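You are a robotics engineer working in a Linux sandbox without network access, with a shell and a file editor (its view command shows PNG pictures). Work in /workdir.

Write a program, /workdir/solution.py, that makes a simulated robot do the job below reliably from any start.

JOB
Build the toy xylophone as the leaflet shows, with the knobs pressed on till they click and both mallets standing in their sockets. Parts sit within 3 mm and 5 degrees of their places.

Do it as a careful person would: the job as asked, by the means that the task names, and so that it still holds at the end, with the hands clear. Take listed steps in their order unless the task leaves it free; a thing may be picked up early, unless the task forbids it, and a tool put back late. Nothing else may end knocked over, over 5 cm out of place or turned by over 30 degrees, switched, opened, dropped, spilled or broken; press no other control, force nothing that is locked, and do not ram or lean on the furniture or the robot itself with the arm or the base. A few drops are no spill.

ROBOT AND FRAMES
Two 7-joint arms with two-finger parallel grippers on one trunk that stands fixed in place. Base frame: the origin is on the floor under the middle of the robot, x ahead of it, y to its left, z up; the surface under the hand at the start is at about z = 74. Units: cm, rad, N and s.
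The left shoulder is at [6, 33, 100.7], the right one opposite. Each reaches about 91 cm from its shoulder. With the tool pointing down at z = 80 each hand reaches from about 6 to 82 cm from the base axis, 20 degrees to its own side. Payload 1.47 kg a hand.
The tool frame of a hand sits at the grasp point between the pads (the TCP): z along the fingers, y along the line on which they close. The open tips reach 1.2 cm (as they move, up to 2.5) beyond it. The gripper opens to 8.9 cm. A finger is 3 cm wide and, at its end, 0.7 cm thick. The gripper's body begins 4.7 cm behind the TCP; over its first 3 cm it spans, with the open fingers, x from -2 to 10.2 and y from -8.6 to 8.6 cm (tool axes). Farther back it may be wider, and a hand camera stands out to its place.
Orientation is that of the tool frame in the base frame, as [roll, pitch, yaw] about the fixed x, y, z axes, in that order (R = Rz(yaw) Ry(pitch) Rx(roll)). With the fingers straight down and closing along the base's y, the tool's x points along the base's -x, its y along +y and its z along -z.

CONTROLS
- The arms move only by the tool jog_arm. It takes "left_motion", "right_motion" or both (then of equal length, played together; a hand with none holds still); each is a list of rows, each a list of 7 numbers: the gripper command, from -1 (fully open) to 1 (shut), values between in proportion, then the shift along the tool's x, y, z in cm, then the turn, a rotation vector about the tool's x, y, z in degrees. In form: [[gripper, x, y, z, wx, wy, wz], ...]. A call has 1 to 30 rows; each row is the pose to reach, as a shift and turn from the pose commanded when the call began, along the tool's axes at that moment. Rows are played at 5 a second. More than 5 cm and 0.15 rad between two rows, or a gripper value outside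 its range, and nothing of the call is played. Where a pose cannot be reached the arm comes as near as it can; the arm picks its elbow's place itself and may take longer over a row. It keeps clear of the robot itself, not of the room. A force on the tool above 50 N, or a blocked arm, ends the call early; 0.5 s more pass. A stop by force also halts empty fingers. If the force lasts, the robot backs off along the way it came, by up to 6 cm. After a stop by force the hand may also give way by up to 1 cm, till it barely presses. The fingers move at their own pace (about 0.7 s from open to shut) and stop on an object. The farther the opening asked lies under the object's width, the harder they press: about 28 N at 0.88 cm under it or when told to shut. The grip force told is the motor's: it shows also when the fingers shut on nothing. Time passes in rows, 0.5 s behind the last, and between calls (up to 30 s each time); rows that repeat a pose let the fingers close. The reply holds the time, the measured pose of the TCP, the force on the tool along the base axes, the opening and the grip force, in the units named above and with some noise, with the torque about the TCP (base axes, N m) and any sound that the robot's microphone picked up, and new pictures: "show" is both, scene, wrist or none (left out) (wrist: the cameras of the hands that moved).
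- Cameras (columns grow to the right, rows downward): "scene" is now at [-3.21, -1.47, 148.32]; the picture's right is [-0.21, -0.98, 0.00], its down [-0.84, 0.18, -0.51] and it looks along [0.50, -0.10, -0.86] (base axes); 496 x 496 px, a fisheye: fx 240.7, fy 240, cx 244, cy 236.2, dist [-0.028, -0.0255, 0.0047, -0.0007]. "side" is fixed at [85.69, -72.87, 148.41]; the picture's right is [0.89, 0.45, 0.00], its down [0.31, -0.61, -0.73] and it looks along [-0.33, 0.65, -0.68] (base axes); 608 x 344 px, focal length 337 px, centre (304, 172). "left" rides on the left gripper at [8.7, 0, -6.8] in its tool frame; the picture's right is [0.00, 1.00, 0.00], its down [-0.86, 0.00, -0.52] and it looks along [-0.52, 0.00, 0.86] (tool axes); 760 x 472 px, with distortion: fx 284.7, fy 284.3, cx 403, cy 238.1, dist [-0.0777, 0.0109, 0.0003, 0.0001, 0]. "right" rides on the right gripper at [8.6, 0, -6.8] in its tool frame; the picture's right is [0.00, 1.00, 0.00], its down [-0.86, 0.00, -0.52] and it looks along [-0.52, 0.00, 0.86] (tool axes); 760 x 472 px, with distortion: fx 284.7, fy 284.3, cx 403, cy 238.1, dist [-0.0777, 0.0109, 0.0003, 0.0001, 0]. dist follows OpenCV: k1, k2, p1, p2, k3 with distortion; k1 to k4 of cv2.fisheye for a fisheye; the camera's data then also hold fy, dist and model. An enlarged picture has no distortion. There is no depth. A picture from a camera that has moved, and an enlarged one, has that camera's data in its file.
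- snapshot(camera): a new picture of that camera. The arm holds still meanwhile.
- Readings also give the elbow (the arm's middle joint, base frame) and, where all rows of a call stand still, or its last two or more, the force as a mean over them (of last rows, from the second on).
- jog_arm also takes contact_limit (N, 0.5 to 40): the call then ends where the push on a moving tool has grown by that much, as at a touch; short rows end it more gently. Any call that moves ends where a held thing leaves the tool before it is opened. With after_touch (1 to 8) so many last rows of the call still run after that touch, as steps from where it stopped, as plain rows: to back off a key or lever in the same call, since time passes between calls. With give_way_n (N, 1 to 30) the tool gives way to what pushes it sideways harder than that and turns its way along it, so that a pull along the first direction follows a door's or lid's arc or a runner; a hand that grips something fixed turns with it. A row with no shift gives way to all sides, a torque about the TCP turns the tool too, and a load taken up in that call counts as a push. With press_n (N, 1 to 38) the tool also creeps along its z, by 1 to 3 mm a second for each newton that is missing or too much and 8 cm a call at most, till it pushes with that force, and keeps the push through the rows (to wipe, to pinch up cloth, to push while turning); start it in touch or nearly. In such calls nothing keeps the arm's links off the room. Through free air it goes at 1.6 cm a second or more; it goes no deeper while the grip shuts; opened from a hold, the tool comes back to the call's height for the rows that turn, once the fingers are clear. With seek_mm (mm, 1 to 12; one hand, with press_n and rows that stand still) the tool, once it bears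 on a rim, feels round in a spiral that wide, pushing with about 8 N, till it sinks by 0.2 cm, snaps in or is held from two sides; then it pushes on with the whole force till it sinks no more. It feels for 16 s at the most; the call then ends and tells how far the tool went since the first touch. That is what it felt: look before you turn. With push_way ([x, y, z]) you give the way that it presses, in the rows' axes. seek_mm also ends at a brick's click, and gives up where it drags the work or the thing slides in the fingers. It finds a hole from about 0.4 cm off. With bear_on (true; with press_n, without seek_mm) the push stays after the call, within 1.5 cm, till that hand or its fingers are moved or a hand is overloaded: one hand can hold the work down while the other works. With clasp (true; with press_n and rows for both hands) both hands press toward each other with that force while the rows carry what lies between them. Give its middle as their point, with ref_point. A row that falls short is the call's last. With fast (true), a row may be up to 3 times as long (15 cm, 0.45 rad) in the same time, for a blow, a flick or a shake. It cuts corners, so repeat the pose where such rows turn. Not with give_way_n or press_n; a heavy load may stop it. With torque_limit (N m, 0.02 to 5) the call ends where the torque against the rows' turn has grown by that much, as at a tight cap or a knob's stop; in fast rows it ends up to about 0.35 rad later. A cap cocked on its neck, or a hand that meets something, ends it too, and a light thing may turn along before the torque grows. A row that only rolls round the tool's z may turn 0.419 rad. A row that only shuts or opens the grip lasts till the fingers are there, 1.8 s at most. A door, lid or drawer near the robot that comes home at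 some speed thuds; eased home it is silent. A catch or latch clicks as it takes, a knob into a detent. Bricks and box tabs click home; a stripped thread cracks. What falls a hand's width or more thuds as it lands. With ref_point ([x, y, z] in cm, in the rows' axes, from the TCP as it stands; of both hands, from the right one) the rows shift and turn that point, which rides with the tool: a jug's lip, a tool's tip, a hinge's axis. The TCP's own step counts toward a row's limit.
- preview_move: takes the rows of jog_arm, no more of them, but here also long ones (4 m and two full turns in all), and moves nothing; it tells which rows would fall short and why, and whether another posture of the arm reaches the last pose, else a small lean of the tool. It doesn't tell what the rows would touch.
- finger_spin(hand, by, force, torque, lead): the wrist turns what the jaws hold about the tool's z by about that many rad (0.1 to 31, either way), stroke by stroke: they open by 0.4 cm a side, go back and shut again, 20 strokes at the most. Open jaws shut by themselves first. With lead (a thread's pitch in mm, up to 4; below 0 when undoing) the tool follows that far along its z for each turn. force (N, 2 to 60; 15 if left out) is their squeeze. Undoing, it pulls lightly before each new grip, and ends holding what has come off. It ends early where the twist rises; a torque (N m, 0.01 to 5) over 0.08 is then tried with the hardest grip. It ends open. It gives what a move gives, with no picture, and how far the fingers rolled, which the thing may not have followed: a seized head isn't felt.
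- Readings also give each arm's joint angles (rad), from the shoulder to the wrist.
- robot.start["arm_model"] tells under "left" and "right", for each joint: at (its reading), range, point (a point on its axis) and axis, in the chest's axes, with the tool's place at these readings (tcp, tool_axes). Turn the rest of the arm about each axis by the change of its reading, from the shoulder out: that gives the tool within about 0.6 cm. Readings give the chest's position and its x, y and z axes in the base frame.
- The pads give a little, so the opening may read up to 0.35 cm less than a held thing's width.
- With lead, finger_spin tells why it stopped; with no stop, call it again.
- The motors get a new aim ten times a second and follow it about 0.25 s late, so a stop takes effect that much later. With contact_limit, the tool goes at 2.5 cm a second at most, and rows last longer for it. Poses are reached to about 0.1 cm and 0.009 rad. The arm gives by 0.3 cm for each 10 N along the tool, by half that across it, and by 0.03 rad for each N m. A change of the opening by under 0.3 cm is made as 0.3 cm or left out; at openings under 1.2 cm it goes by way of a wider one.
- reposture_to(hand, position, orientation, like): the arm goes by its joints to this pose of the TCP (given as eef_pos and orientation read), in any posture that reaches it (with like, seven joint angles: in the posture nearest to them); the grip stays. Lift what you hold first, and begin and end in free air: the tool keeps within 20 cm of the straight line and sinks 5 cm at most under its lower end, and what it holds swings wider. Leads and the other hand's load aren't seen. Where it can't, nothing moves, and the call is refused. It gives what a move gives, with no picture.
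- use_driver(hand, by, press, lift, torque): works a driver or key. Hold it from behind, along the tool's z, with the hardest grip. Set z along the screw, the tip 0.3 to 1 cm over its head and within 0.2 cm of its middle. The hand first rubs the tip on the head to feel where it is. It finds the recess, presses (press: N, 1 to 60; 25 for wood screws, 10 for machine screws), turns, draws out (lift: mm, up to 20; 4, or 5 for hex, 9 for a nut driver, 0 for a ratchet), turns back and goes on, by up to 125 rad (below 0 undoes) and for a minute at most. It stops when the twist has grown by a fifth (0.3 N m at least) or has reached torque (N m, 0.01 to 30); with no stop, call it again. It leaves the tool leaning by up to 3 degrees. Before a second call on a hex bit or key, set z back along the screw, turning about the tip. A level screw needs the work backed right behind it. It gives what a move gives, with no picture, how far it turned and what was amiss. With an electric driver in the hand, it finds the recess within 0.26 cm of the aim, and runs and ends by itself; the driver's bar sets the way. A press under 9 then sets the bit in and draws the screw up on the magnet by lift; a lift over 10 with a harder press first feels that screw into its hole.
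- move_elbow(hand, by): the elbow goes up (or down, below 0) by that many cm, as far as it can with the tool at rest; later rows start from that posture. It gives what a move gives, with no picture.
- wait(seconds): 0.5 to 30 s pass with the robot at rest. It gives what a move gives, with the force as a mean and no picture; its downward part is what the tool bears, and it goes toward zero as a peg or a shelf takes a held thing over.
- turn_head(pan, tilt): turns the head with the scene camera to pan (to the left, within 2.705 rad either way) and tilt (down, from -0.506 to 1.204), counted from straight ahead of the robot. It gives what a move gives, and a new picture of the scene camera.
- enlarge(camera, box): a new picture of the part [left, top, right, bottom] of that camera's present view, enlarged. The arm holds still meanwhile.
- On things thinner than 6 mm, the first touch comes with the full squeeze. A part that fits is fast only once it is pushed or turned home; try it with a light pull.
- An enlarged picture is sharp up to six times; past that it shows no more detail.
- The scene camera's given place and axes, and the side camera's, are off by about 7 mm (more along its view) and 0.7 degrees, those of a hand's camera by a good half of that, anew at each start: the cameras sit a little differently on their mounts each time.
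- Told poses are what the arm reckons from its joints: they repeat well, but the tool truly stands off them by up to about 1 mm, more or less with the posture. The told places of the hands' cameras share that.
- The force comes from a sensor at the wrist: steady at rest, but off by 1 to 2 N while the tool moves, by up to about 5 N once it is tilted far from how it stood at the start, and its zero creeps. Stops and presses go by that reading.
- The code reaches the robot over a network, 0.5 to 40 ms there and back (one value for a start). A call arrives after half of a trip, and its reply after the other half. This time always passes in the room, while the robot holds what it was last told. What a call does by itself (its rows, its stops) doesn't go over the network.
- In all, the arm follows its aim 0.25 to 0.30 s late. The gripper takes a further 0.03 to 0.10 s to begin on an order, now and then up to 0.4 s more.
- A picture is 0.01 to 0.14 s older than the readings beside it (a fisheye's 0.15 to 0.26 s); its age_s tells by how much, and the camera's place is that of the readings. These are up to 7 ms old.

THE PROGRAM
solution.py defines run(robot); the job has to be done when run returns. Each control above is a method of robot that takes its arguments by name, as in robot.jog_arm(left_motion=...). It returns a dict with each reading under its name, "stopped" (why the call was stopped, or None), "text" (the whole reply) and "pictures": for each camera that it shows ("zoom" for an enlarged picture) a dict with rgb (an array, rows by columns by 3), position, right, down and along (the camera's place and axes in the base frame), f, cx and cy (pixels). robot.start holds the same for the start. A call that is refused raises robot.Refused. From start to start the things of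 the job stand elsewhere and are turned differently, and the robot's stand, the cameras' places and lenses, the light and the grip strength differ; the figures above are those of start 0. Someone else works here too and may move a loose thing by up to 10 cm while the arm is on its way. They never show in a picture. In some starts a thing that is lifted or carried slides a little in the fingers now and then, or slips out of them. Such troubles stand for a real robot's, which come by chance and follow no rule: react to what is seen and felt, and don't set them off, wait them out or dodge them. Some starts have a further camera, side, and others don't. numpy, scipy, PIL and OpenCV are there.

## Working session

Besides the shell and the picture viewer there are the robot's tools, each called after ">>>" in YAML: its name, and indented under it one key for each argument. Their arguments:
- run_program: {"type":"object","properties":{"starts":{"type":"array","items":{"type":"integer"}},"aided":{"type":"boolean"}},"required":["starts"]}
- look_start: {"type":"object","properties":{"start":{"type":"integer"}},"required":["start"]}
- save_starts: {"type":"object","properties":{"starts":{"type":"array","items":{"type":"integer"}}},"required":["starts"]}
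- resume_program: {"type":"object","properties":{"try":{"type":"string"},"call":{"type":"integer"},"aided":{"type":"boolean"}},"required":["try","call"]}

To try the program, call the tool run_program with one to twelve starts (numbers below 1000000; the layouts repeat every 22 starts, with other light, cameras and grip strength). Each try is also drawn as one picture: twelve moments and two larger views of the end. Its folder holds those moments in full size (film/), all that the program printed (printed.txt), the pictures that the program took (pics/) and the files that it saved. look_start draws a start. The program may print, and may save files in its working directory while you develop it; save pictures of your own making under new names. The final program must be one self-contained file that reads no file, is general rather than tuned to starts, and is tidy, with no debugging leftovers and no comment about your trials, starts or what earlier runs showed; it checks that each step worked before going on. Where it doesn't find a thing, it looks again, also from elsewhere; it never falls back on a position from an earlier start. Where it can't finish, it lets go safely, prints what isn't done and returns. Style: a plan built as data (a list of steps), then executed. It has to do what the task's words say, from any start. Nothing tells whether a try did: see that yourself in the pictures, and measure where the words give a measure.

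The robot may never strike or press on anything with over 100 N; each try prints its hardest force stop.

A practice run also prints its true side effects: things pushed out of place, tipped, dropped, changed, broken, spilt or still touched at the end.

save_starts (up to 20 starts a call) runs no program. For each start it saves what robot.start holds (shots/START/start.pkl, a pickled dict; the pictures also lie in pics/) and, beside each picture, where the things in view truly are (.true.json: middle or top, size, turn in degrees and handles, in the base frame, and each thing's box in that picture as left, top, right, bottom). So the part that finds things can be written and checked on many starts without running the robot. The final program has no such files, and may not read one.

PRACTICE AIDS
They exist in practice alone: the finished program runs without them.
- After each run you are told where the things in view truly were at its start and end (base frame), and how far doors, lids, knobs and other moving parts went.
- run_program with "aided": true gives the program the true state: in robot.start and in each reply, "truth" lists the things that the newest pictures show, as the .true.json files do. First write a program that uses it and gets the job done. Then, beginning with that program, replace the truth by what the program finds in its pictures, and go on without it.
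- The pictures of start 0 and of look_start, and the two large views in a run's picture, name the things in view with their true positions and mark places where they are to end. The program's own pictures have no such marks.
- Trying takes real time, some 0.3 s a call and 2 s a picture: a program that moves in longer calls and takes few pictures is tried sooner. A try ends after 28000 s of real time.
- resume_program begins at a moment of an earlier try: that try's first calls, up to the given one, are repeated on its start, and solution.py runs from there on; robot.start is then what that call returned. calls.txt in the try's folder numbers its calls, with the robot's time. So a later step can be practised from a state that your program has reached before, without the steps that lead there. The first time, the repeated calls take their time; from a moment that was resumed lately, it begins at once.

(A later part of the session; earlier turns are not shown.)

```bash
cd /workdir && cat src/30_view.py src/35_match.py
```

```text
# ---------------------------------------------------------------- pictures

COLOURS = {
    "table": (135, 168, 138), "wood": (178, 146, 96), "brown": (72, 50, 38),
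    "white": (190, 190, 176), "grey": (122, 126, 112), "black": (36, 39, 37),
    "red": (160, 52, 45), "orange": (203, 115, 55), "yellow": (185, 156, 36),
    "green": (44, 119, 55), "teal": (52, 147, 137), "blue": (52, 88, 150),
    "purple": (94, 61, 122), "pink": (199, 118, 147), "walnut": (98, 74, 53),
}


def hue_space(rgb):
    """Two colour ratios and a damped brightness, so that shade matters little."""
    r, g, b = np.moveaxis(np.log(np.maximum(np.asarray(rgb, np.float32), 0) + 8), -1, 0)
    return np.stack([r - g, b - g, 0.13 * (r + g + b)], -1)


HUES = {name: hue_space(rgb) for name, rgb in COLOURS.items()}


def unlike(hues, wanted):
    """How far hues lie from a material's, allowing for shade and some shine."""
    off = hues - wanted
    light = off[..., 2] - np.clip(off[..., 2], -0.2, 0.06)
    strength = np.hypot(wanted[..., 0], wanted[..., 1])
    paler = -(off[..., 0] * wanted[..., 0] + off[..., 1] * wanted[..., 1]) / strength
    shine = np.clip(paler, 0, 0.5 * np.maximum(strength - 0.4, 0))
    return np.sqrt(off[..., 0] ** 2 + off[..., 1] ** 2 + 1.5 * light ** 2
                   - shine * (2 * paler - shine) + 1e-6)


def balance(rgb, gain):
    """The gains that give the table its usual colour, starting from the last ones."""
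    pixels = rgb[::6, ::6].reshape(-1, 3).astype(np.float32)
    for width in (0.2, 0.1):
        table = norm(hue_space(pixels * gain) - HUES["table"], 1) < width
        if table.mean() > 0.08:
            gain = np.float32(COLOURS["table"] / np.median(pixels[table], 0))
    return gain


class View:
    """A picture of a hand camera; the mount says how that camera differs from its told pose."""

    def __init__(self, picture, gain, mount, gap):
        self.told = pose(picture["position"])
        axes = np.array([picture[k] for k in ("right", "down", "along")]).T
        self.told[:3, :3] = Rotation.from_matrix(axes).as_matrix()
        self.tool = self.told @ inv(CAMERA)
        self.pose = self.told @ mount
        self.focal = np.array([picture["f"], picture.get("fy", picture["f"])])
        self.centre = np.array([picture["cx"], picture["cy"]]) - 0.5
        self.dist = np.array(picture.get("dist", np.zeros(5)), float)
        self.rgb = np.asarray(picture["rgb"], np.float32) * gain
        self.size = np.array(self.rgb.shape[1::-1])
        self.own = [(self.tool, hand_solids(gap))]

    @property
    def eye(self):
        return self.pose[:3, 3]

    def distorted(self, xy):
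        k1, k2, p1, p2, k3 = self.dist
        x, y = xy[..., 0], xy[..., 1]
        r = x * x + y * y
        s = 1 + r * (k1 + r * (k2 + r * k3))
        return np.stack([x * s + 2 * p1 * x * y + p2 * (r + 2 * x * x),
                         y * s + 2 * p2 * x * y + p1 * (r + 2 * y * y)], -1)

    def project(self, points):
        local = apply(inv(self.pose), points)
        xy = np.clip(local[..., :2] / np.maximum(local[..., 2:], 1e-3), -2.5, 2.5)
        return self.distorted(xy) * self.focal + self.centre

    def rays(self, pixels):
        seen = (np.asarray(pixels, float) - self.centre) / self.focal
        xy = seen.copy()
        for _ in range(8):
            xy += seen - self.distorted(xy)
        return unit(np.concatenate([xy, np.ones_like(xy[..., :1])], -1)) @ self.pose[:3, :3].T

    def on_plane(self, pixels, z):
        rays = self.rays(pixels)
        return self.eye + rays * (z - self.eye[2]) / np.minimum(rays[..., 2:], -1e-3)

    def inside(self, pixels, margin=4):
        return ((pixels > margin) & (pixels < self.size - 1 - margin)).all(-1)

    def sample(self, pixels):
        """The colours at a 2-d array of pixels."""
        return cv2.remap(self.rgb, pixels.astype(np.float32), None, cv2.INTER_LINEAR,
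                         borderMode=cv2.BORDER_REPLICATE)

    def labels(self):
        """For each pixel, the index of the likest material, or -1."""
        hues = hue_space(cv2.GaussianBlur(self.rgb, (0, 0), 0.7))
        distances = np.array([unlike(hues, hue) for hue in HUES.values()])
        return np.where(distances.min(0) < 0.45, distances.argmin(0), -1).astype(np.int8)

    def mask(self, materials):
        return np.isin(self.labels, [list(HUES).index(m) for m in materials]).astype(np.uint8)

    def silhouette(self, scene, grow):
        """The pixels that the solids of a scene cover, grown by so many pixels."""
        covered = np.zeros(self.size[::-1], np.uint8)
        share = np.linspace(0, 1, 6)[:, None, None]
        for T, solids in scene:
            for solid in solids:
                edges = solid.outline(apply(inv(T), self.eye))
                points = apply(T, share * edges[:, 0] + (1 - share) * edges[:, 1]).reshape(-1, 3)
                points = points[(points - self.eye) @ self.pose[:3, 2] > 1]
                if len(points) > 2:
                    corners = cv2.convexHull(self.project(points).round().astype(np.int32))
                    cv2.fillConvexPoly(covered, corners, 1)
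        return cv2.dilate(covered, np.ones((2 * grow + 1,) * 2, np.uint8))


# ---------------------------------------------------------------- fitting outlines

@dataclass
class Matches:
    """Points on the outline of a thing, and where a picture shows that outline."""
    view: View
    points: np.ndarray
    normals: np.ndarray
    pixels: np.ndarray
    weights: np.ndarray
    expected: int

    def errors(self, T):
        return ((self.view.project(apply(T, self.points)) - self.pixels) * self.normals).sum(1)

    def slopes(self, T, frame):
        """How the errors change as the thing shifts and turns in the axes of a frame."""
        errors = self.errors(T)
        by_shift = np.stack([(self.errors(shifted(T, 1e-3 * axis)) - errors) / 1e-3
                             for axis in frame[:3, :3].T], 1)
        return np.c_[by_shift, np.cross(apply(inv(frame) @ T, self.points), by_shift)]


def outline_points(view, T, solids, spacing):
    """Evenly spread points on the outlines, with their directions and materials."""
    eye = apply(inv(T), view.eye)
    points, tangents, materials = [], [], []
    for solid in solids:
        edges = solid.outline(eye)
        lengths = norm(unit(edges[:, 1] - eye) - unit(edges[:, 0] - eye), 1) * view.focal[0]
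        ends = np.cumsum(lengths)
        along = np.arange(spacing / 2, lengths.sum(), spacing)
        k = np.minimum(np.searchsorted(ends, along), len(ends) - 1)
        share = (ends[k] - along) / lengths[k]
        points.append(edges[k, 1] + share[:, None] * (edges[k, 0] - edges[k, 1]))
        tangents.append(unit(edges[k, 1] - edges[k, 0]))
        materials += [solid.material] * len(k)
    return np.concatenate(points), np.concatenate(tangents), np.array(materials, "U8")


def clear_outline(view, T, solids, scene, spacing):
    """The outline points that show between two materials, with their outward normals."""
    points, tangents, own = outline_points(view, T, solids, spacing)
    world = apply(T, points)
    pixels = view.project(world)
    step = unit(view.project(apply(T, points + 0.01 * tangents)) - pixels)
    normals = step[:, ::-1] * (1, -1)
    keep = view.inside(pixels) & ((world - view.eye) @ view.pose[:3, 2] > 2)
    points, own, world, pixels, normals = (a[keep] for a in (points, own, world, pixels, normals))
    offsets = np.array([0, -2.6, -0.8, 0.8, 2.6])
    rays = view.rays(pixels + offsets[:, None, None] * normals)
    depth, seen = cast([(T, solids)] + scene + view.own, view.eye, rays.reshape(-1, 3))
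    depth, seen = depth.reshape(5, -1), seen.reshape(5, -1)
    flip = seen[3] == own
    other = np.where(flip, seen[2], seen[3])
    keep = ((depth[0] > norm(world - view.eye, 1) - 0.15) & (seen[1] == seen[2])
            & (seen[3] == seen[4]) & ((seen[2] == own) != flip)
            & np.isin(own, list(HUES)) & np.isin(other, list(HUES)))
    normals = np.where(flip[:, None], -normals, normals)
    return points[keep], pixels[keep], normals[keep], own[keep], other[keep]


def edge_within(window):
    """Where a run of colours, half a pixel apart, changes; shade on the inner side is discounted."""
    inner, outer = window[:, 1:3].mean(1), window[:, -3:-1].mean(1)
    noise = (3 ** 2 * np.eye(3) + 0.15 ** 2 * inner[:, :, None] * inner[:, None]
             + 0.03 ** 2 * outer[:, :, None] * outer[:, None])
    axis = np.linalg.solve(noise, (inner - outer)[..., None])[..., 0]
    contrast = np.maximum((axis * (inner - outer)).sum(1), 1e-6)
    share = ((window[:, 3:-3] - outer[:, None]) * axis[:, None]).sum(2) / contrast[:, None]
    return (np.clip(share, -0.1, 1.1) - 0.5).sum(1) / 2, np.sqrt(contrast)


def match(view, T, solids, scene, reach):
    """Looks for the outline of a thing within `reach` pixels of where the pose T puts it."""
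    spacing = 3.0 if len(solids) < 5 else 5.0
    points, pixels, normals, own, other = clear_outline(view, T, solids, scene, spacing)
    if not len(points):
        return Matches(view, points, normals, pixels, np.zeros(0), 0)
    pad = 6
    s = np.arange(-2 * int(reach) - pad, 2 * int(reach) + pad + 1) / 2
    line = pixels[:, None] + s[:, None] * normals[:, None]
    beside = normals[:, None, ::-1] * (1, -1)
    profile = sum(view.sample(line + k * beside) for k in (-1, 0, 1)) / 3
    hues = hue_space(profile)
    from_own, from_other = (unlike(hues, np.array([HUES[m] for m in side])[:, None])
                            for side in (own, other))
    likeness = (from_other + 0.03) / (from_own + from_other + 0.06)
    at = np.arange(pad, len(s) - pad)
    drop = sum(likeness[:, at - k] - likeness[:, at + k] for k in (1, 2, 3, 4)) / 4
    fitting = np.exp(-(from_own[:, at - 4] / 0.6) ** 2 - (from_other[:, at + 5] / 0.8) ** 2)
    score = drop * fitting * (1 - 0.3 * (s[at] / (reach + 1)) ** 2)
    best = score.argmax(1)
    window = profile[np.arange(len(points))[:, None], at[best][:, None] + np.arange(-pad, pad + 1)]
    offset, contrast = edge_within(window)
    found = s[at[best]] + offset
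    good = (score.max(1) > 0.13) & (contrast > 2)
    weights = np.clip(contrast / 8, 0, 1)
    return Matches(view, points[good], normals[good], (pixels + found[:, None] * normals)[good],
                   weights[good], len(points))


class Estimate:
    """A pose being fitted: a guess, and how far it may be off along and about a frame's axes."""

    def __init__(self, guess, spread, solids=(), frame=None):
        self.guess, self.spread, self.solids = guess, np.array(spread, float), solids
        self.frame = guess if frame is None else frame
        self.change = np.zeros(6)
        self.doubt, self.seen, self.expected = self.spread, 0, 0

    @property
    def pose(self):
        return self.frame @ pose(self.change[:3], self.change[3:]) @ inv(self.frame) @ self.guess

    @property
    def share(self):
        """The share of its outline that the pictures show where it should be."""
        return self.seen / (self.expected + 4)


def resting(T, solids, spread=(3, 3, 0.06, 0.004, 0.004, 0.3)):
    """The estimate for a thing that may have shifted and turned on its support."""
    return Estimate(T, spread, solids, pose(T[:3, 3]))


def fit(views, estimates, scene, reaches=(12, 6, 3, 2), mount=None):
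    """Fits the estimates to the pictures, and with them the camera's mount, if one is given."""
    unknowns = estimates + [mount] * (mount is not None)
    prior = np.concatenate([e.spread for e in unknowns]) ** -2.0
    for reach in reaches:
        found = [(k, match(view, e.pose, e.solids, scene + [
            (o.pose, o.solids) for o in estimates if o is not e], reach))
            for k, e in enumerate(estimates) for view in views]
        for width in np.geomspace(reach, max(reach / 4, 0.7), 4):
            change = np.concatenate([e.change for e in unknowns])
            H, g = np.diag(prior), prior * change
            for k, matches in found:
                T = estimates[k].pose
                errors = matches.errors(T)
                J = np.zeros((len(errors), len(prior)))
                J[:, 6 * k:6 * k + 6] = matches.slopes(T, T @ inv(estimates[k].guess)
                                                       @ estimates[k].frame)
                if mount:
                    J[:, -6:] = -matches.slopes(T, matches.view.pose)
                weights = (matches.weights / (1 + (errors / width) ** 2) / max(width, 1.2)) ** 2
                H, g = H + J.T @ (J * weights[:, None]), g + J.T @ (weights * errors)
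            for e, step in zip(unknowns, np.linalg.solve(H, g).reshape(-1, 6)):
                e.change = e.change - step
            for view in views if mount else ():
                view.pose = view.told @ mount.pose
    for k, e in enumerate(estimates):
        own = [matches for j, matches in found if j == k]
        e.seen = sum(int((np.abs(m.errors(e.pose)) < 1.2).sum()) for m in own)
        e.expected = sum(m.expected for m in own)
        e.doubt = np.sqrt(np.diag(np.linalg.inv(H)))[6 * k:6 * k + 6]
        fitted(views, e)  #dbg
```

```bash
cd /workdir && cat src/40_find.py
```

```text
# ---------------------------------------------------------------- finding things

SURE = 0.6      # the share of its outline that proves a thing


def patches(view, materials, z, hidden):
    """The outlines of the patches of these colours, laid onto a level plane."""
    mask = cv2.morphologyEx(view.mask(materials), cv2.MORPH_CLOSE, np.ones((3, 3), np.uint8))
    mask[view.silhouette(view.own + hidden, 5) > 0] = 0
    for contour in cv2.findContours(mask, cv2.RETR_EXTERNAL, cv2.CHAIN_APPROX_NONE)[0]:
        if len(contour) > 15:
            yield view.on_plane(contour[:, 0], z)[:, :2].clip(-200, 200).astype(np.float32)


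def guesses(view, kind, solids, hidden):
    """Rough poses of such things, from patches of the right colour and size."""
    paints = {*kind.paints, *(solid.material for solid in solids[len(kind.solids):])} & set(HUES)
    if kind is LEAFLET:
        for patch in patches(view, paints, TABLE_Z, hidden):
            corners = cv2.approxPolyDP(patch, 0.8, True)[:, 0]
            for a, b in zip(corners, np.roll(corners, 1, 0)):
                if abs(norm(a - b) - 2 * kind.bounds[1, 1]) < 3 and abs(unit(a - b)[0]) < 0.6:
                    yield upright(*(a + b) / 2, TABLE_Z, np.arctan((b - a)[0] / (a - b)[1]))
        return
    mark = kind.solids[0]
    z = TABLE_Z + 0.5 * (kind is MALLET)
    size = (kind.bounds[1] - kind.bounds[0])[:2]
    for patch in patches(view, paints, z + mark.centre[2], hidden):
        centre, sides, angle = cv2.minAreaRect(patch)
        slant = norm(centre - view.eye[:2]) / (view.eye[2] - z)
        excess = np.sort(sides)[::-1] - size
        if slant < 1.6 and (excess > -0.4 - 0.12 * size).all() and (excess < 1.5 + 3 * slant).all():
            yaw = (angle + 90 * (sides[0] < sides[1])) * DEG
            for turn in (0, np.pi) if kind.turns == 1 else (0,):
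                yield upright(*centre, z, yaw + turn)


def clash(thing, others):
    """Whether the middle of a thing lies within another thing."""
    middle = apply(thing.pose, thing.solids[0].centre)
    return any(other.solids[0].distance(apply(inv(other.pose), middle)) < 0.2 for other in others)


def detect(views, kind, solids, others=(), seeds=(), hidden=()):
    """All things of a kind that the pictures show, apart from the other things, the surest first.

    `seeds` are further poses to try, and the scene `hidden` is left out of the search."""
    tries = [(norm(T[:3, 3] - view.eye), view, T) for view in views
             for T in (*guesses(view, kind, solids, list(hidden)), *seeds)]
    others = list(others)
    scene, found = [(thing.pose, thing.solids) for thing in others], []
    lean = 0.02 if kind is MALLET else 0.006
    for _, view, T in sorted(tries, key=lambda t: t[0]):
        if clash(Thing(kind, T, solids), others + [thing for share, thing in found if share > 0.9]):
            continue
        estimate = resting(T, solids, (3, 3, 0.25, lean, lean, 0.3))
        fit([view], [estimate], scene)
        if estimate.share > SURE and estimate.doubt[:2].max() < 0.5:
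            mark = solids[0].centre
            seen = view.project(apply(estimate.pose, mark))
            T = upright(*view.on_plane(seen, T[2, 3] + mark[2])[:2], T[2, 3], yaw_of(estimate.pose))
            found.append((estimate.share, Thing(kind, T @ pose(-mark * (1, 1, 0)), solids)))
    things = []
    for share, thing in sorted(found, key=lambda f: -f[0]):
        if not clash(thing, others + things):
            thing.share = share  #dbg
            things.append(thing)
    return things


class Clutter:
    """Heights of whatever else stands about: space is free where the table was seen through it."""
    CELL, TALL = 0.5, 70.0
    XS, YS = np.arange(0, 110, CELL), np.arange(-85, 80, CELL)
    LEVELS = (0, *range(1, 14), *range(14, 32, 2))

    def __init__(self):
        self.cells = grid(self.XS, self.YS)
        self.heights = np.full(len(self.cells), self.TALL)

    def carve(self, view):
        clear = cv2.erode(view.mask(["table"]), np.ones((7, 7), np.uint8))
        clear = cv2.dilate(clear, np.ones((5, 5), np.uint8))
        clear[view.silhouette(view.own, 6) > 0] = 0
        for level in self.LEVELS:
            cells = np.nonzero(self.heights > level)[0]
            points = np.c_[self.cells[cells], np.full(len(cells), TABLE_Z + level)]
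            pixels = view.project(points)
            shown = view.inside(pixels) & ((points - view.eye) @ view.pose[:3, 2] > 5)
            column, row = pixels[shown].round().astype(int).T
            self.heights[cells[shown][clear[row, column] > 0]] = level

    def erase(self, thing):
        """Takes a known thing out of the map."""
        x, y, _ = apply(inv(thing.pose), np.c_[self.cells, np.full(len(self.cells), TABLE_Z)]).T
        low, high = thing.kind.bounds + [[-1.5], [1.5]]
        self.heights[(x > low[0]) & (x < high[0]) & (y > low[1]) & (y < high[1])] = 0

    def points(self):
        """Points on the surface of the clutter; beside the robot, walls are taken to run on."""
        heights = self.heights.reshape(len(self.XS), -1).copy()
        near = np.searchsorted(self.XS, (36, 44))
        heights[:near[0]] = self.TALL * (heights[near[0]:near[1]] == self.TALL).all(0)
        heights = np.minimum(ndimage.grey_opening(heights, 2),
                             np.maximum(ndimage.grey_opening(heights, 9), 14))
        top, foot = heights.ravel(), ndimage.grey_erosion(heights, 3).ravel()
        return np.concatenate([np.c_[self.cells[on], np.full(on.sum(), TABLE_Z + z)]
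                               for z in (*np.arange(1, 15, 0.5), *np.arange(15, self.TALL))
                               for on in [(foot <= z) & (z <= top)]])
```

```bash
cd /workdir && cat src/00_head.py src/10_solid.py src/20_kit.py; ls . dev
```

```text
"""Builds the toy xylophone of the leaflet: rails, bars, keeper strips, knobs, mallets.

Lengths are in cm and angles in rad. A pose is a 4 x 4 matrix. The parts are found by
fitting their outlines to the pictures of the hand cameras, which are calibrated first.
"""
import contextlib
import functools
import itertools
from dataclasses import dataclass, replace

import cv2
import numpy as np
from scipy import ndimage
from scipy.spatial import ConvexHull, cKDTree
from scipy.spatial.transform import Rotation

TABLE_Z = 74.0
UP = np.array([0.0, 0.0, 1.0])
DEG = np.pi / 180
SIDES = (1, -1)


class Trouble(Exception):
    """Something did not go as planned."""


class NoWay(Trouble):
    """An arm cannot get to a pose, and has not moved."""


# ---------------------------------------------------------------- poses

def pose(at=(0, 0, 0), turn=(0, 0, 0)):
    """The pose with this place and this rotation vector."""
    T = np.eye(4)
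    T[:3, :3] = cv2.Rodrigues(np.array(turn, float))[0]
    T[:3, 3] = at
    return T


def upright(x, y, z, yaw=0.0):
    return pose((x, y, z), (0, 0, yaw))


def spun(yaw):
    return pose(turn=(0, 0, yaw))


def tool(at, yaw, pitch=0.0, roll=0.0):
    """A tool that points down, its camera toward yaw; pitch swings the tips that way."""
    return (upright(*at, yaw) @ pose(turn=(np.pi, 0, 0)) @ pose(turn=(0, pitch, 0))
            @ pose(turn=(roll, 0, 0)))


def tool_angles(T):
    """Yaw, pitch and roll of a tool."""
    return np.array([yaw_of(T), np.arcsin(T[2, 0]), np.arctan2(-T[2, 1], -T[2, 2])])


def inv(T):
    out = np.eye(4)
    out[:3, :3] = T[:3, :3].T
    out[:3, 3] = -T[:3, :3].T @ T[:3, 3]
    return out


def apply(T, points):
    return np.asarray(points, float) @ T[:3, :3].T + T[:3, 3]


def rotvec(R):
    return Rotation.from_matrix(R[:3, :3]).as_rotvec()


def twist(T):
    """Shift and rotation vector of a pose, as six numbers."""
    return np.r_[T[:3, 3], rotvec(T)]


def shifted(T, by):
    """T moved along the base axes."""
    return pose(by) @ T


def raised(T, by):
    return shifted(T, by * UP)


def yaw_of(T):
    return np.arctan2(T[1, 0], T[0, 0])


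def wrap(angle):
    return (angle + np.pi) % (2 * np.pi) - np.pi


def norm(v, axis=None):
    return np.linalg.norm(v, axis=axis)


def unit(v):
    return v / np.maximum(np.linalg.norm(v, axis=-1, keepdims=True), 1e-12)


def blend(A, B, s):
    """The pose at the share s of the way from A to B."""
    T = A @ pose(turn=s * rotvec(inv(A) @ B))
    T[:3, 3] = (1 - s) * A[:3, 3] + s * B[:3, 3]
    return T


def apart(A, B):
    """Distance and angle between two poses."""
    return norm(A[:3, 3] - B[:3, 3]), norm(rotvec(inv(A) @ B))


def grid(*axes):
    """All combinations of these coordinates, as an array of points."""
    return np.stack(np.meshgrid(*axes, indexing="ij"), -1).reshape(-1, len(axes))


# ---------------------------------------------------------------- solids

class Solid:
    """A convex body of one material."""

    def __init__(self, material, points):
        hull = ConvexHull(points)
        self.material, self.points = material, np.asarray(points, float)
        self.planes = np.unique(hull.equations.round(6), axis=0)
        self.centre = (self.points.min(0) + self.points.max(0)) / 2
        self.radius = norm(self.points - self.centre, 1).max()
        face, corner = np.nonzero(hull.neighbors > np.arange(len(hull.neighbors))[:, None])
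        ends = np.stack([hull.simplices[face, (corner + k) % 3] for k in (1, 2)], 1)
        sides = hull.equations[np.stack([face, hull.neighbors[face, corner]], 1)]
        crease = norm(sides[:, 0] - sides[:, 1], 1) > 1e-5
        self.edges, self.sides = self.points[ends[crease]], sides[crease]

    def moved(self, T):
        return Solid(self.material, apply(T, self.points))

    def outline(self, eye):
        """The edges that form the outline, as seen from a point."""
        facing = self.sides[..., :3] @ eye + self.sides[..., 3] > 0
        return self.edges[facing[:, 0] != facing[:, 1]]

    def hit(self, eye, rays):
        """How far each unit ray from the eye runs till it enters the body."""
        depth = np.full(len(rays), np.inf)
        to_centre = self.centre - eye
        near = np.nonzero(to_centre @ to_centre - (rays @ to_centre) ** 2 < self.radius ** 2)[0]
        if len(near):
            slope = rays[near] @ self.planes[:, :3].T
            slope[np.abs(slope) < 1e-9] = 1e-9
            t = -(self.planes[:, :3] @ eye + self.planes[:, 3]) / slope
            enter = np.where(slope < 0, t, 0).max(1)
            leave = np.where(slope > 0, t, np.inf).min(1)
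            depth[near] = np.where(enter < leave, enter, np.inf)
        return depth

    def distance(self, points):
        """A lower bound for the distance of each point from the body, below 0 inside."""
        return (points @ self.planes[:, :3].T + self.planes[:, 3]).max(-1)

    def skin(self):
        """Points spread over the surface."""
        step = np.clip(self.radius / 20, 0.45, 1.0)
        points = grid(*(np.linspace(a, b, int((b - a) / step) + 2)
                        for a, b in zip(self.points.min(0), self.points.max(0))))
        outside = points @ self.planes[:, :3].T + self.planes[:, 3]
        nearest, by = outside.argmax(1), outside.max(1)
        onto = points - by[:, None] * self.planes[nearest, :3]
        return onto[np.abs(by) < step / 2]


def box(material, xs, ys, zs):
    return Solid(material, grid(xs, ys, zs))


def ring(x, y, z, radius, sides):
    a = np.arange(sides) * 2 * np.pi / sides
    radius *= 2 / (1 + np.cos(np.pi / sides))
    return np.c_[x + radius * np.cos(a), y + radius * np.sin(a), np.full(sides, z)]


def lathe(material, x, y, profile, sides=20):
    """A turned body round an upright axis; the profile lists (radius, height)."""
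    return Solid(material, np.concatenate([ring(x, y, z, r, sides) for r, z in profile]))


def cast(scene, eye, rays):
    """Depth and material of what each ray meets first; a scene lists (pose, solids)."""
    depth, material = np.full(len(rays), np.inf), np.full(len(rays), "table", "U8")
    for T, solids in scene:
        own_eye, own_rays = apply(inv(T), eye), rays @ T[:3, :3]
        for solid in solids:
            t = solid.hit(own_eye, own_rays)
            nearer = t < depth
            depth[nearer], material[nearer] = t[nearer], solid.material
    return depth, material


# ---------------------------------------------------------------- the kit and the plan

PLATE_TOP, FELT_TOP, SOCKET_TOP, PIN_TOP = 1.6, 2.9, 4.2, 4.45
BLOCK_TOP, KEEPER_TOP, POST_TOP = 4.5, 5.5, 6.5
POSTS = np.array([(-14.5, 4.347), (11.1, 2.581)])
SOCKET = (14.7, 2.0)
BAR_COLOURS = ("red", "orange", "yellow", "green", "teal", "blue", "purple", "pink")


@dataclass(eq=False)
class Kind:
    """A sort of thing: its shape, the colours it is found by, and how it is gripped."""
    name: str
    solids: list
    paints: tuple
    count: int = 1
    turns: int = 2              # how many turns about its z leave it as it was
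    width: float = 0.0          # between the pads
    grip: tuple = (0.0, 0.0)    # the heights between which the pads lie on it
    offsets: tuple = (0.0,)     # grip places along it, the best first

    def bounds(self):
        points = np.concatenate([solid.points for solid in self.solids])
        return np.array([points.min(0), points.max(0)])

    def bulk(self):
        return Solid("load", np.concatenate([solid.points for solid in self.solids]))

    def alike(self, T):
        """All poses that fill the same space as this one."""
        return [T @ spun(2 * np.pi * k / self.turns) for k in range(self.turns)]


@dataclass(eq=False)
class Thing:
    kind: Kind
    pose: np.ndarray
    solids: list
    fetched: bool = False       # it has been laid down at a handier spot

    @property
    def place(self):
        return self.pose[:3, 3]

    @property
    def skin(self):
        return apply(self.pose, np.concatenate([solid.skin for solid in self.solids]))


def hole(x, y, z, radius, material="black"):
    return lathe(material, x, y, [(radius, z - 0.01), (radius, z + 0.003)], 14)


def base_solids():
    corners = [(-15.46, 5.67), (15.46, 3.28)]
    solids = [Solid("wood", np.concatenate([ring(x, s * y, z, 1.2, 32) for x, y in corners
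                                            for s in SIDES for z in (0.3, PLATE_TOP)]))]
    post = [(0.3, PLATE_TOP), (0.3, POST_TOP - 0.4), (0.13, POST_TOP)]
    for s in SIDES:
        solids += [lathe("steel", x, s * y, post) for x, y in POSTS]
        solids += [lathe("wood", SOCKET[0], s * SOCKET[1], [(1.0, PLATE_TOP), (1.0, SOCKET_TOP)])]
    return solids


def rail_solids():
    solids = [box("brown", (-11.87, 11.87), (-0.7, 0.7), (0, 1.15)),
              box("white", (-11.87, 11.87), (-0.5, 0.5), (1.15, 1.3))]
    for s in SIDES:
        solids += [box("brown", (s * 11.87, s * 13.84), (-0.7, 0.7), (0, 2.9)),
                   hole(s * 12.83, 0, 2.9, 0.35)]
    pin = [(0.2, 1.3), (0.2, 2.5), (0.08, 2.85)]
    return solids + [lathe("steel", (k - 3.5) * 2.807, 0, pin, 10) for k in range(8)]


def strip_solids(material, length, width, holes_at, hole_radius):
    return ([box(material, (-length / 2, length / 2), (-width / 2, width / 2), (0, 1))]
            + [hole(s * holes_at, 0, 1, hole_radius) for s in SIDES])


def knob_solids():
    dome = [(0.2 + 0.7 * np.cos(a), 1.1 + 0.6 * np.sin(a)) for a in np.linspace(0, np.pi / 2, 5)]
    return [lathe("black", 0, 0, [(0.9, 0)] + dome)]


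def mallet_solids():
    head = [(1.1 * np.cos(a), 13.9 + 1.1 * np.sin(a)) for a in np.linspace(-1.45, 1.45, 11)]
    return [lathe("red", 0, 0, head), lathe("wood", 0, 0, [(0.3, 0), (0.3, 13)], 14)]


def bar_kind(colour, length):
    return Kind(f"{colour} bar", strip_solids(colour, length, 2.4, 0.276 * length, 0.275),
                (colour,), width=2.4, grip=(0.25, 1.0), offsets=(0, -2, 2, -4, 4))


LONG_GRIPS = (4.5, 6, 3, 1.5, 0, 7.5, -2, -4, -6.5, 9)
BASE = Kind("base", base_solids(), ("wood",), turns=1)
RAIL = Kind("rail", rail_solids(), ("brown", "walnut", "white", "grey"), count=2, width=1.4,
            grip=(0.2, 1.15), offsets=LONG_GRIPS)
BARS = [bar_kind(colour, 15 - 0.7 * k) for k, colour in enumerate(BAR_COLOURS)]
KEEPER = Kind("keeper strip", strip_solids("white", 27.68, 1.4, 12.83, 0.35), ("white", "grey"),
              count=2, width=1.4, grip=(0.2, 1.0), offsets=LONG_GRIPS)
KNOB = Kind("knob", knob_solids(), ("black",), count=4, turns=18, width=1.8, grip=(0.2, 1.2))
MALLET = Kind("mallet", mallet_solids(), ("red",), count=2, turns=18, width=2.2, grip=(12.6, 15.2))
HOLDER = Kind("mallet holder", [box("walnut", (-4.5, 4.5), (-2.6, 2.6), (0, 4))],
              ("walnut", "brown"))
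LEAFLET = Kind("leaflet", [Solid("white", [(x, s * 21.2, z) for s in SIDES for x, z in
                                           ((0, 0), (17, 29), (19.5, 29), (19.5, 0))])],
               ("white", "grey"))
PARTS = [RAIL, *BARS, KEEPER, KNOB, MALLET]


@dataclass(frozen=True, eq=False)
class Step:
    """Parts of one kind go into these seats, given in the frame of the base."""
    kind: Kind
    seats: list
    lead: float             # how far above its seat a part meets its posts, pins or socket
    drop: float = 0.0       # how far above its seat the fingers have to let go of it
    click: bool = False     # it has to be pressed till it clicks


def strip_seats(z):
    (x, y), (dx, dy) = POSTS.mean(0), POSTS[1] - POSTS[0]
    return [upright(x, s * y, z, s * np.arctan2(dy, dx)) for s in SIDES]


LAY_DOWN = Step(None, [], 0.0, drop=0.1)
PLAN = [
    Step(RAIL, strip_seats(PLATE_TOP), POST_TOP - PLATE_TOP, drop=0.2),
    *(Step(bar, [upright(-11.5 + 2.8 * k, 0, FELT_TOP, np.pi / 2)], PIN_TOP - FELT_TOP, drop=0.95)
      for k, bar in enumerate(BARS)),
    Step(KEEPER, strip_seats(BLOCK_TOP), POST_TOP - BLOCK_TOP, drop=0.2),
    Step(KNOB, [upright(x, s * y, KEEPER_TOP) for x, y in POSTS for s in SIDES],
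         POST_TOP - KEEPER_TOP, click=True),
    Step(MALLET, [upright(SOCKET[0], s * SOCKET[1], PLATE_TOP) for s in SIDES],
         SOCKET_TOP - PLATE_TOP, drop=0.3),
]


# ---------------------------------------------------------------- the hand

OPEN = 8.88
CAMERA = pose((8.66, 0, -6.73), (0, -31.1 * DEG, 0)) @ spun(np.pi / 2)
HAND_BODY = [
    Solid("hand", [*grid((-2.3, 2.6), (-5.1, 5.1), [-4.7]), *grid((-3.5, 3.7), (-5, 5), [-12]),
                   *grid((-3.7, 3.7), (-4.4, 4.4), [-15.5])]),
    box("hand", (-5.7, -3), (-1.9, 1.9), (-12.1, -8.1)),
    lathe("hand", 0, 0, [(4.6, -15), (4.6, -20)], 12),
]
CAMERA_BODY = [
    Solid("hand", [(x, s * 1.4, z) for s in SIDES for x, z in
                   ((7.4, -7.8), (9.9, -6.5), (11.2, -8.7), (8.9, -10), (3.6, -12.9), (3.6, -11.4))]),
]


def tip_of(gap):
    """How far the fingertips reach beyond the TCP."""
    return np.sqrt(5.5 ** 2 - (gap / 2 - 0.9) ** 2) - 3.02


@functools.lru_cache(maxsize=None)
def finger_solids(gap):
    half, tip = gap / 2, tip_of(gap)
    knuckle = np.interp(gap, (0, 2.5, OPEN), (5.3, 6.5, 8.8)), -3.7 - 0.35 * gap
    link = [(half, tip - 4.1), (half + 1.5, tip - 4.1), knuckle, (5, -5 - 0.45 * gap), (1.5, -4.7)]
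    solids = []
    for s in SIDES:
        solids += [box("finger", (-1.5, 1.5), (s * half, s * (half + 0.68)), (tip - 4.2, tip)),
                   box("finger", (-1.25, 1.25), (s * (half + 0.6), s * (half + 1.35)),
                       (tip - 4.7, tip - 1.1)),
                   Solid("hand", [(x, s * y, z) for x in (-1.55, 1.55) for y, z in link])]
    return solids


def hand_solids(gap):
    return finger_solids(round(gap, 1)) + HAND_BODY


.:
dev
pics
runs
shots
solution.py
src
start0

dev:
a.png
arm_tmp.py
armv.py
armv2.py
b.png
ba1.py
build.sh
ed.py
gain.py
handm.py
hooks.py
iktest.py
leaf.py
lib0.py
load.py
measure.py
mkold.py
mkworlds.py
mont.py
ortho0.py
ortho1.py
run_a.py
run_b.py
run_survey.py
sheet.py
sheet0.png
sheet1.png
slides.py
t1.py
t2.py
t3.py
t4.py
t5.py
tdbg.py
tfind.py
thard.py
tplan.py
tstock.py
tswell.py
viz.py
world.py
worlds
```

```bash
cd /workdir && cat src/50_arm.py src/70_scene.py
```

```text
# ---------------------------------------------------------------- the arms

STRETCH = 64.9          # from the shoulder to the wrist, at the most
WRIST_BACK, WRIST_SIDE = 24.7, 7.6


class Chain:
    """The kinematics and the bulk of one arm."""

    def __init__(self, model, chest):
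        self.at, self.limits = np.array(model["at"]), np.array(model["range"])
        self.points = apply(chest, model["point"])
        self.axes = unit(np.array(model["axis"])) @ chest[:3, :3].T
        home = pose(model["tcp"])
        home[:3, :3] = Rotation.from_matrix(np.array(model["tool_axes"]).T).as_matrix()
        self.home, self.shoulder = chest @ home, self.points[0]
        self.outward = np.sign(self.shoulder[1])

    def forward(self, q):
        """A point on each joint's axis, those axes, and the pose of the tool."""
        T, points, axes = np.eye(4), np.empty((7, 3)), np.empty((7, 3))
        for k, (point, axis) in enumerate(zip(self.points, self.axes)):
            points[k], axes[k] = T[:3, :3] @ point + T[:3, 3], T[:3, :3] @ axis
            turn = pose(turn=axis * (q[k] - self.at[k]))
            turn[:3, 3] = point - turn[:3, :3] @ point
            T = T @ turn
        return points, axes, T @ self.home

    def follow(self, q, goal, rounds=12):
        """The joints after the least motion to a pose; None if it is out of reach."""
        for _ in range(rounds):
            points, axes, T = self.forward(q)
            error = np.r_[(goal[:3, 3] - T[:3, 3]) / 100,
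                          cv2.Rodrigues(goal[:3, :3] @ T[:3, :3].T)[0].ravel()]
            if norm(error[:3]) < 5e-4 and norm(error[3:]) < 3e-3:
                free = (q > self.limits[:, 0] + 0.1) & (q < self.limits[:, 1] - 0.1)
                return q if free.all() else None
            J = np.r_[np.cross(axes, T[:3, 3] - points).T / 100, axes.T]
            step = J.T @ np.linalg.solve(J @ J.T + 2e-5 * np.eye(6), error)
            q = q + step / max(1, norm(step) / 0.4)
        return None

    def balls(self, q):
        """Balls (x, y, z, radius) that hold the links."""
        points, axes, T = self.forward(q)
        shoulder, upper, elbow, wrist = points[[1, 2, 3, 5]]
        back = axes[4] * (axes[4] @ (elbow - wrist))
        flange = T[:3, 3] - WRIST_BACK * T[:3, 2]
        knuckle, joint = self.outward * axes[3], self.outward * axes[5]
        balls = [(*(shoulder + s * (upper - shoulder)), 6.0) for s in (0.3, 0.6, 0.9)]
        balls += [(*elbow, 5.8), (*(elbow + 7.5 * knuckle), 5.8), (*wrist, 5.0),
                  (*((flange + wrist) / 2), 4.8), (*(flange - T[:3, 2]), 5.0),
                  (*(flange + 3 * T[:3, 2]), 4.6)]
        balls += [(*(wrist + s * back + out * knuckle), 5.2)
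                  for s, out in ((0.88, 8), (0.78, 7), (0.72, 2), (0.6, 0), (0.5, 0))]
        balls += [(*(wrist + s * back + out * joint), 4.4)
                  for s, out in ((0.4, 0.5), (0.3, 2.5), (0.2, 5.5), (0.1, 7), (0, 7))]
        return np.array(balls)

    def stretch(self, T):
        """The least distance from shoulder to wrist, and the last joint's angle, at a pose."""
        x, y, z = (T[:3, 3] - self.shoulder) @ T[:3, :3]
        return np.hypot(z - WRIST_BACK, np.hypot(x, y) - WRIST_SIDE), np.arctan2(y, x)

    def outward_of(self, T):
        """The level way from the shoulder to the flange."""
        return (T[:3, 3] - WRIST_BACK * T[:3, 2] - self.shoulder) * (1, 1, 0)

    def strain(self, T):
        """How awkward a pose is; infinite where it is out of reach."""
        stretch, roll = self.stretch(T)
        if stretch > STRETCH - 0.4 or abs(roll) > 160 * DEG:
            return np.inf
        return (0.1 * max(stretch - 60, 0) ** 2 + max(abs(roll) / DEG - 80, 0) / 40
                + 0.15 * max(30 - norm(self.outward_of(T)), 0))

    def drawn_in(self, T):
        """The pose, moved toward the shoulder as far as it is out of reach."""
        for _ in range(3):
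            excess = max(self.stretch(T)[0] - STRETCH + 0.6, 0)
            T = shifted(T, -excess * unit(self.outward_of(T)))
        return T

    def line(self, A, B):
        """Rows from one pose to another, turning the way round that the wrist allows."""
        ends = []
        for T in (A, B):
            yaw, pitch, roll = tool_angles(T)
            bearing = np.arctan2(*self.outward_of(T)[1::-1])
            ends.append(np.r_[T[:3, 3], bearing + wrap(yaw - bearing), pitch, roll])
        way = ends[1] - ends[0]
        rows = int(max(norm(way[:3]) / 4, np.abs(way[3:]).sum() / 0.14)) + 1
        return [tool(v[:3], *v[3:]) for v in np.linspace(*ends, rows + 1)[1:]]

    def posture(self, T, swivel=0.0):
        """Joint angles for a pose, with the elbow up, or swung inward by the swivel."""
        q = np.array([-swivel, -0.2, swivel, 2.0, 0, 1.2, 0])
        for row in self.line(self.forward(q)[2], T):
            q = q if q is None else self.follow(q, row)
        return q


class Obstacles:
    """Points that an arm has to keep clear of."""
    AMPLE = 1.5
    MARGINS = {"hand": 0.4}

    def __init__(self, points):
        self.points, self.tree = points, cKDTree(points, balanced_tree=False)

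    def room(self, T, solids):
        """How far solids at the pose T stay from the obstacles, at most AMPLE."""
        centres, least = apply(T, [solid.centre for solid in solids]), self.AMPLE
        nearest = self.tree.query(centres, distance_upper_bound=20)[0]
        for solid, centre, distance in zip(solids, centres, nearest):
            margin = self.MARGINS.get(solid.material, 0)
            reach = solid.radius + margin + max(least, 0)
            if centre[2] - reach < TABLE_Z > apply(T, solid.points)[:, 2].min() - 2 * margin:
                return -1.0
            if distance < reach:
                near = self.points[self.tree.query_ball_point(centre, reach)]
                least = min(least, solid.distance(apply(inv(T), near)).min() - margin)
        return least

    def drive(self, chain, q, poses, solids, room):
        """The joints after going through the poses; None if it falls short or comes too near."""
        if q is None or any(self.room(blend(A, B, s), solids) < room
                            for A, B in zip(poses, poses[1:]) for s in (1, 2 / 3, 1 / 3)):
            return None
        for T in poses[1:]:
            q = chain.follow(q, T)
            if q is None:
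                return None
            balls = chain.balls(q)
            nearest = self.tree.query(balls[:, :3], distance_upper_bound=9)[0]
            if (np.minimum(nearest, balls[:, 2] - TABLE_Z) < balls[:, 3] + 0.8).any():
                return None
        return q

    def route(self, chain, q, A, B, solids):
        """Rows that lead clear from A to B, and the joints at their end, or None for both."""
        room = min(0.9, self.room(A, solids) - 0.1, self.room(B, solids) - 0.1)
        top = max(A[2, 3], B[2, 3])
        ways = [[raised(A, up * (A[2, 3] < 100)), raised(B, up * (B[2, 3] < 100))] for up in (3, 9)]
        for z in (top + up for up in (0, 6, 12, 20) if top + up < 116):
            a, b = raised(A, z - A[2, 3]), raised(B, z - B[2, 3])
            middle = chain.line(a, b)
            middle = middle[len(middle) // 2]
            ways += [[a, b], [a, shifted(middle, (44 - middle[0, 3], -0.3 * middle[1, 3], 0)), b]]
        for way in [[]] * bool(apart(A, B)[0] < 4) + ways:
            stops = [A, *map(chain.drawn_in, way), B]
            poses = [A] + [row for a, b in zip(stops, stops[1:]) for row in chain.line(a, b) + [b]]
            end = self.drive(chain, q, poses, solids, room)
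            if end is not None:
                return poses[1:], end
        return None, None

    def reach(self, chain, q, A, B, solids):
        return None if q is None else self.route(chain, q, A, B, solids)[1]


class Arm:
    """One arm with its hand and camera. `aim` is the pose last commanded."""

    def __init__(self, robot, side):
        self.robot, self.side = robot, side
        chest = pose(robot.start["chest position"])
        chest[:3, :3] = Rotation.from_matrix(np.array(robot.start["chest axes"]).T).as_matrix()
        self.chain = Chain(robot.start["arm_model"][side], chest)
        self.rest = tool((41, 33, 110) if side == "left" else (38, -42, 110), 0)
        self.mount, self.gain = np.eye(4), np.ones(3, np.float32)
        self.read(robot.start)
        self.aim, self.opening = self.measured, OPEN

    def read(self, reply):
        self.measured = pose(reply[f"{self.side}_eef_pos"])
        angles = reply[f"{self.side}_orientation"]
        self.measured[:3, :3] = Rotation.from_euler("xyz", angles).as_matrix()
        self.joints = np.array(reply[f"{self.side}_joint angles"])
        self.gap = float(np.clip(reply[f"{self.side}_finger_gap"], 0, OPEN))
        self.force = np.array(reply[f"{self.side}_contact_force"])
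        self.reply = reply
        note(self, reply)  #dbg

    def play(self, poses, **options):
        """Goes through the poses; tells whether it got to the last one without a stop."""
        for k in range(0, len(poses), 30):
            rows = [[1 - 2 * self.opening / OPEN, *step[:3], *step[3:] / DEG]
                    for step in (twist(inv(self.aim) @ T) for T in poses[k:k + 30])]
            self.read(self.robot.jog_arm(**{f"{self.side}_motion": rows}, **options))
            self.aim = poses[k + len(rows) - 1]
            if self.reply["stopped"] or "out of reach" in self.reply["text"]:
                self.aim = self.measured
                return False
        return True

    def glide(self, goal, step=1.0, **options):
        """Goes straight to a near pose in short rows."""
        distance, angle = apart(self.aim, goal)
        rows = int(max(distance / step, angle / 0.06)) + 1
        return self.play([blend(self.aim, goal, (k + 1) / rows) for k in range(rows)], **options)

    def feel(self, goal, limit, step):
        """Goes straight to a pose, but stops at a touch; tells how far it fell short."""
        start = self.aim
        if self.glide(goal, step, contact_limit=limit):
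            return 0.0
        way = goal[:3, 3] - start[:3, 3]
        share = np.clip((self.measured[:3, 3] - start[:3, 3]) @ way / (way @ way), 0, 1)
        if "row's line" in (self.reply["stopped"] or ""):
            self.aim = blend(start, goal, share)
        return (1 - share) * norm(way)

    def grip(self, opening):
        self.opening = opening
        self.play([self.aim] * 2)

    def take_posture(self, T, joints):
        angles = Rotation.from_matrix(T[:3, :3]).as_euler("xyz")
        self.read(self.robot.reposture_to(hand=self.side, position=list(T[:3, 3]),
                                          orientation=list(angles), like=list(joints)))
        self.aim = self.measured if self.reply["stopped"] else T

    def raise_elbow(self):
        self.read(self.robot.move_elbow(hand=self.side, by=20))

    def look(self):
        self.play([self.aim] * 2, show="wrist")
        picture = self.reply["pictures"][self.side]
        self.gain = balance(picture["rgb"], self.gain)
        keep(self, picture)  #dbg
        return View(picture, self.gain, self.mount, self.gap)

    def skin(self):
        """Points round the whole arm, at a safe distance."""
        hand = [(*apply(self.aim, at), 6.0) for at in ((0, 0, -2), (0, 0, -11), (7, 0, -9))]
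        balls = np.r_[self.chain.balls(self.joints), hand]
        ways = unit(grid(*[np.linspace(-1, 1, 6)] * 3))
        return (balls[:, None, :3] + (balls[:, None, 3:] + 2.5) * ways).reshape(-1, 3)


# ---------------------------------------------------------------- the workplace

SURVEY_PLACES = ((58, 33), (77, 33), (73, 5), (53, 5))
SURVEY_SHIFTS = ((0, 0), (-6, 7), (-14, -5), (2, -7))


class Workplace:
    """The two arms, and what is known of the table."""

    def __init__(self, robot):
        self.arms = [Arm(robot, side) for side in ("left", "right")]
        self.things, self.base, self.seated = [], None, []
        self.clutter, self.clutter_points = Clutter(), np.zeros((0, 3))

    def scene(self, *without):
        return [(thing.pose, thing.solids) for thing in self.things if thing not in without]

    def obstacles(self, arm, *without):
        return Obstacles(np.concatenate(
            [self.clutter_points] + [other.skin() for other in self.arms if other is not arm]
            + [thing.skin for thing in self.things if thing not in without]))

    def travel(self, arm, goal, held=None, load=()):
        """Takes a hand through free air; `load` is the bulk of what it holds."""
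        solids = hand_solids(max(arm.gap, arm.opening)) + CAMERA_BODY + list(load)
        obstacles = self.obstacles(arm, held)
        rows, _ = obstacles.route(arm.chain, arm.joints, arm.aim, goal, solids)
        if rows is None:
            arm.raise_elbow()
            log("elbow", arm.joints)  #dbg
            rows, _ = obstacles.route(arm.chain, arm.joints, arm.aim, goal, solids)
        if rows is None:
            raise NoWay(f"the {arm.side} arm finds no clear way")
        if not arm.play(rows):
            raise Trouble(f"the {arm.side} arm was stopped: {arm.reply['stopped']}")

    def park(self, arm, swivel=0.0):
        if apart(arm.aim, arm.rest)[0] > 1:
            self.travel(arm, arm.rest)
        joints = arm.chain.posture(arm.rest, swivel)
        if np.abs(joints - arm.joints).max() > 0.05:
            arm.take_posture(arm.rest, joints)

    def look_down(self, arm, x, y, z=112):
        """A picture straight down from a place, with the fingers shut out of the way."""
        T = tool((0, 0, 0), 0, 31 * DEG)
        arm.opening = 0.0
        self.travel(arm, shifted(T, (x, y, z) - (T @ CAMERA)[:3, 3]))
        return arm.look()

    def calibrate(self, arm, views):
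        """Finds how the camera sits on the hand, from three pictures of the base."""
        found = detect(views, BASE, BASE.solids)
        if not found:
            return False
        centre, close = found[0].place, []
        bearing = np.arctan2(*(centre - arm.chain.shoulder)[1::-1])
        arm.opening = OPEN
        for yaw in bearing + arm.chain.outward * np.array([105, 0, -105]) * DEG:
            aside = 3 * np.array([np.cos(yaw), np.sin(yaw)])
            self.travel(arm, arm.chain.drawn_in(tool((*centre[:2] + aside, TABLE_Z + 20), yaw)))
            close.append(arm.look())
        base = resting(found[0].pose, BASE.solids, (3, 3, 0.01, 0.001, 0.001, 0.3))
        mount = Estimate(np.eye(4), [0.5] * 3 + [0.005] * 3)
        fit(close, [base], [], (20, 12, 6, 3, 2), mount)
        log("mount", arm.side, twist(mount.pose) * [1, 1, 1, 57.3, 57.3, 57.3], base.pose[:3, 3], yaw_of(base.pose) / DEG, base.share)  #dbg
        views += close
        if base.share > 0.8:
            arm.mount = mount.pose
        for view in views:
            view.pose = view.told @ arm.mount
        return base.share > 0.8

    def map(self, views):
        self.clutter = Clutter()
        for view in views:
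            self.clutter.carve(view)
        for thing in self.things:
            self.clutter.erase(thing)
        self.clutter_points = self.clutter.points()

    def look_round(self, arm, attempt):
        """Pictures of an arm's side of the table, from other places at each attempt."""
        views, (dx, dy) = [], SURVEY_SHIFTS[attempt % len(SURVEY_SHIFTS)]
        for x, y in SURVEY_PLACES:
            with contextlib.suppress(NoWay):
                views.append(self.look_down(arm, x + dx, arm.chain.outward * (y + dy)))
        return views

    def take_stock(self, views):
        """Finds the base and all that lies about, and maps the rest."""
        known, self.things = self.things, []
        for kind in (BASE, LEAFLET, HOLDER, *PARTS):
            seats = [seat for seated, seat in self.seated if seated is kind]
            if len(seats) == kind.count:
                continue
            solids = self.base.solids if kind is BASE and self.base else list(kind.solids)
            self.things += detect(views, kind, solids, self.things,
                                  [thing.pose for thing in known if thing.kind is kind],
                                  [(self.base.pose @ seat, kind.solids) for seat in seats]
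                                  )[:kind.count - len(seats)]
            if not self.things:
                self.things = known
                raise Trouble("the base was not found")
            self.base = self.things[0]
        self.map(views)
        log("stock", [k.name for k in (BASE, LEAFLET, HOLDER, *PARTS) if sum(t.kind is k for t in self.things) + sum(s is k for s, _ in self.seated) < k.count], [(t.kind.name, t.place[:2].round(1)) for t in self.things if known and not any(o.kind is t.kind and norm(o.place - t.place) < 1 for o in known)])  #dbg

    def get_ready(self):
        """Calibrates both cameras and takes stock."""
        views = []
        for arm in self.arms:
            arm.take_posture(arm.rest, arm.chain.posture(arm.rest))
        for arm in self.arms:
            own = [arm.look()]
            for attempt in range(len(SURVEY_SHIFTS)):
                self.clutter_points = np.zeros((0, 3))
                own += self.look_round(arm, attempt)
                self.map(views + own)
                if self.calibrate(arm, own):
                    break
            else:
                raise Trouble("the base was not found")
            self.park(arm)
            views += own
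        self.take_stock(views)

    def look_again(self, attempt):
        views = []
        for arm in self.arms:
            self.park(arm)
        for arm in self.arms:
            views += [arm.look(), *self.look_round(arm, attempt)]
            self.park(arm)
        self.take_stock(views)

    def free_seats(self, step):
        """The poses of the seats of a step that are still empty."""
        return [self.base.pose @ seat for seat in step.seats if not any(
            kind is step.kind and norm((seat - taken)[:3, 3]) < 1 for kind, taken in self.seated)]
```

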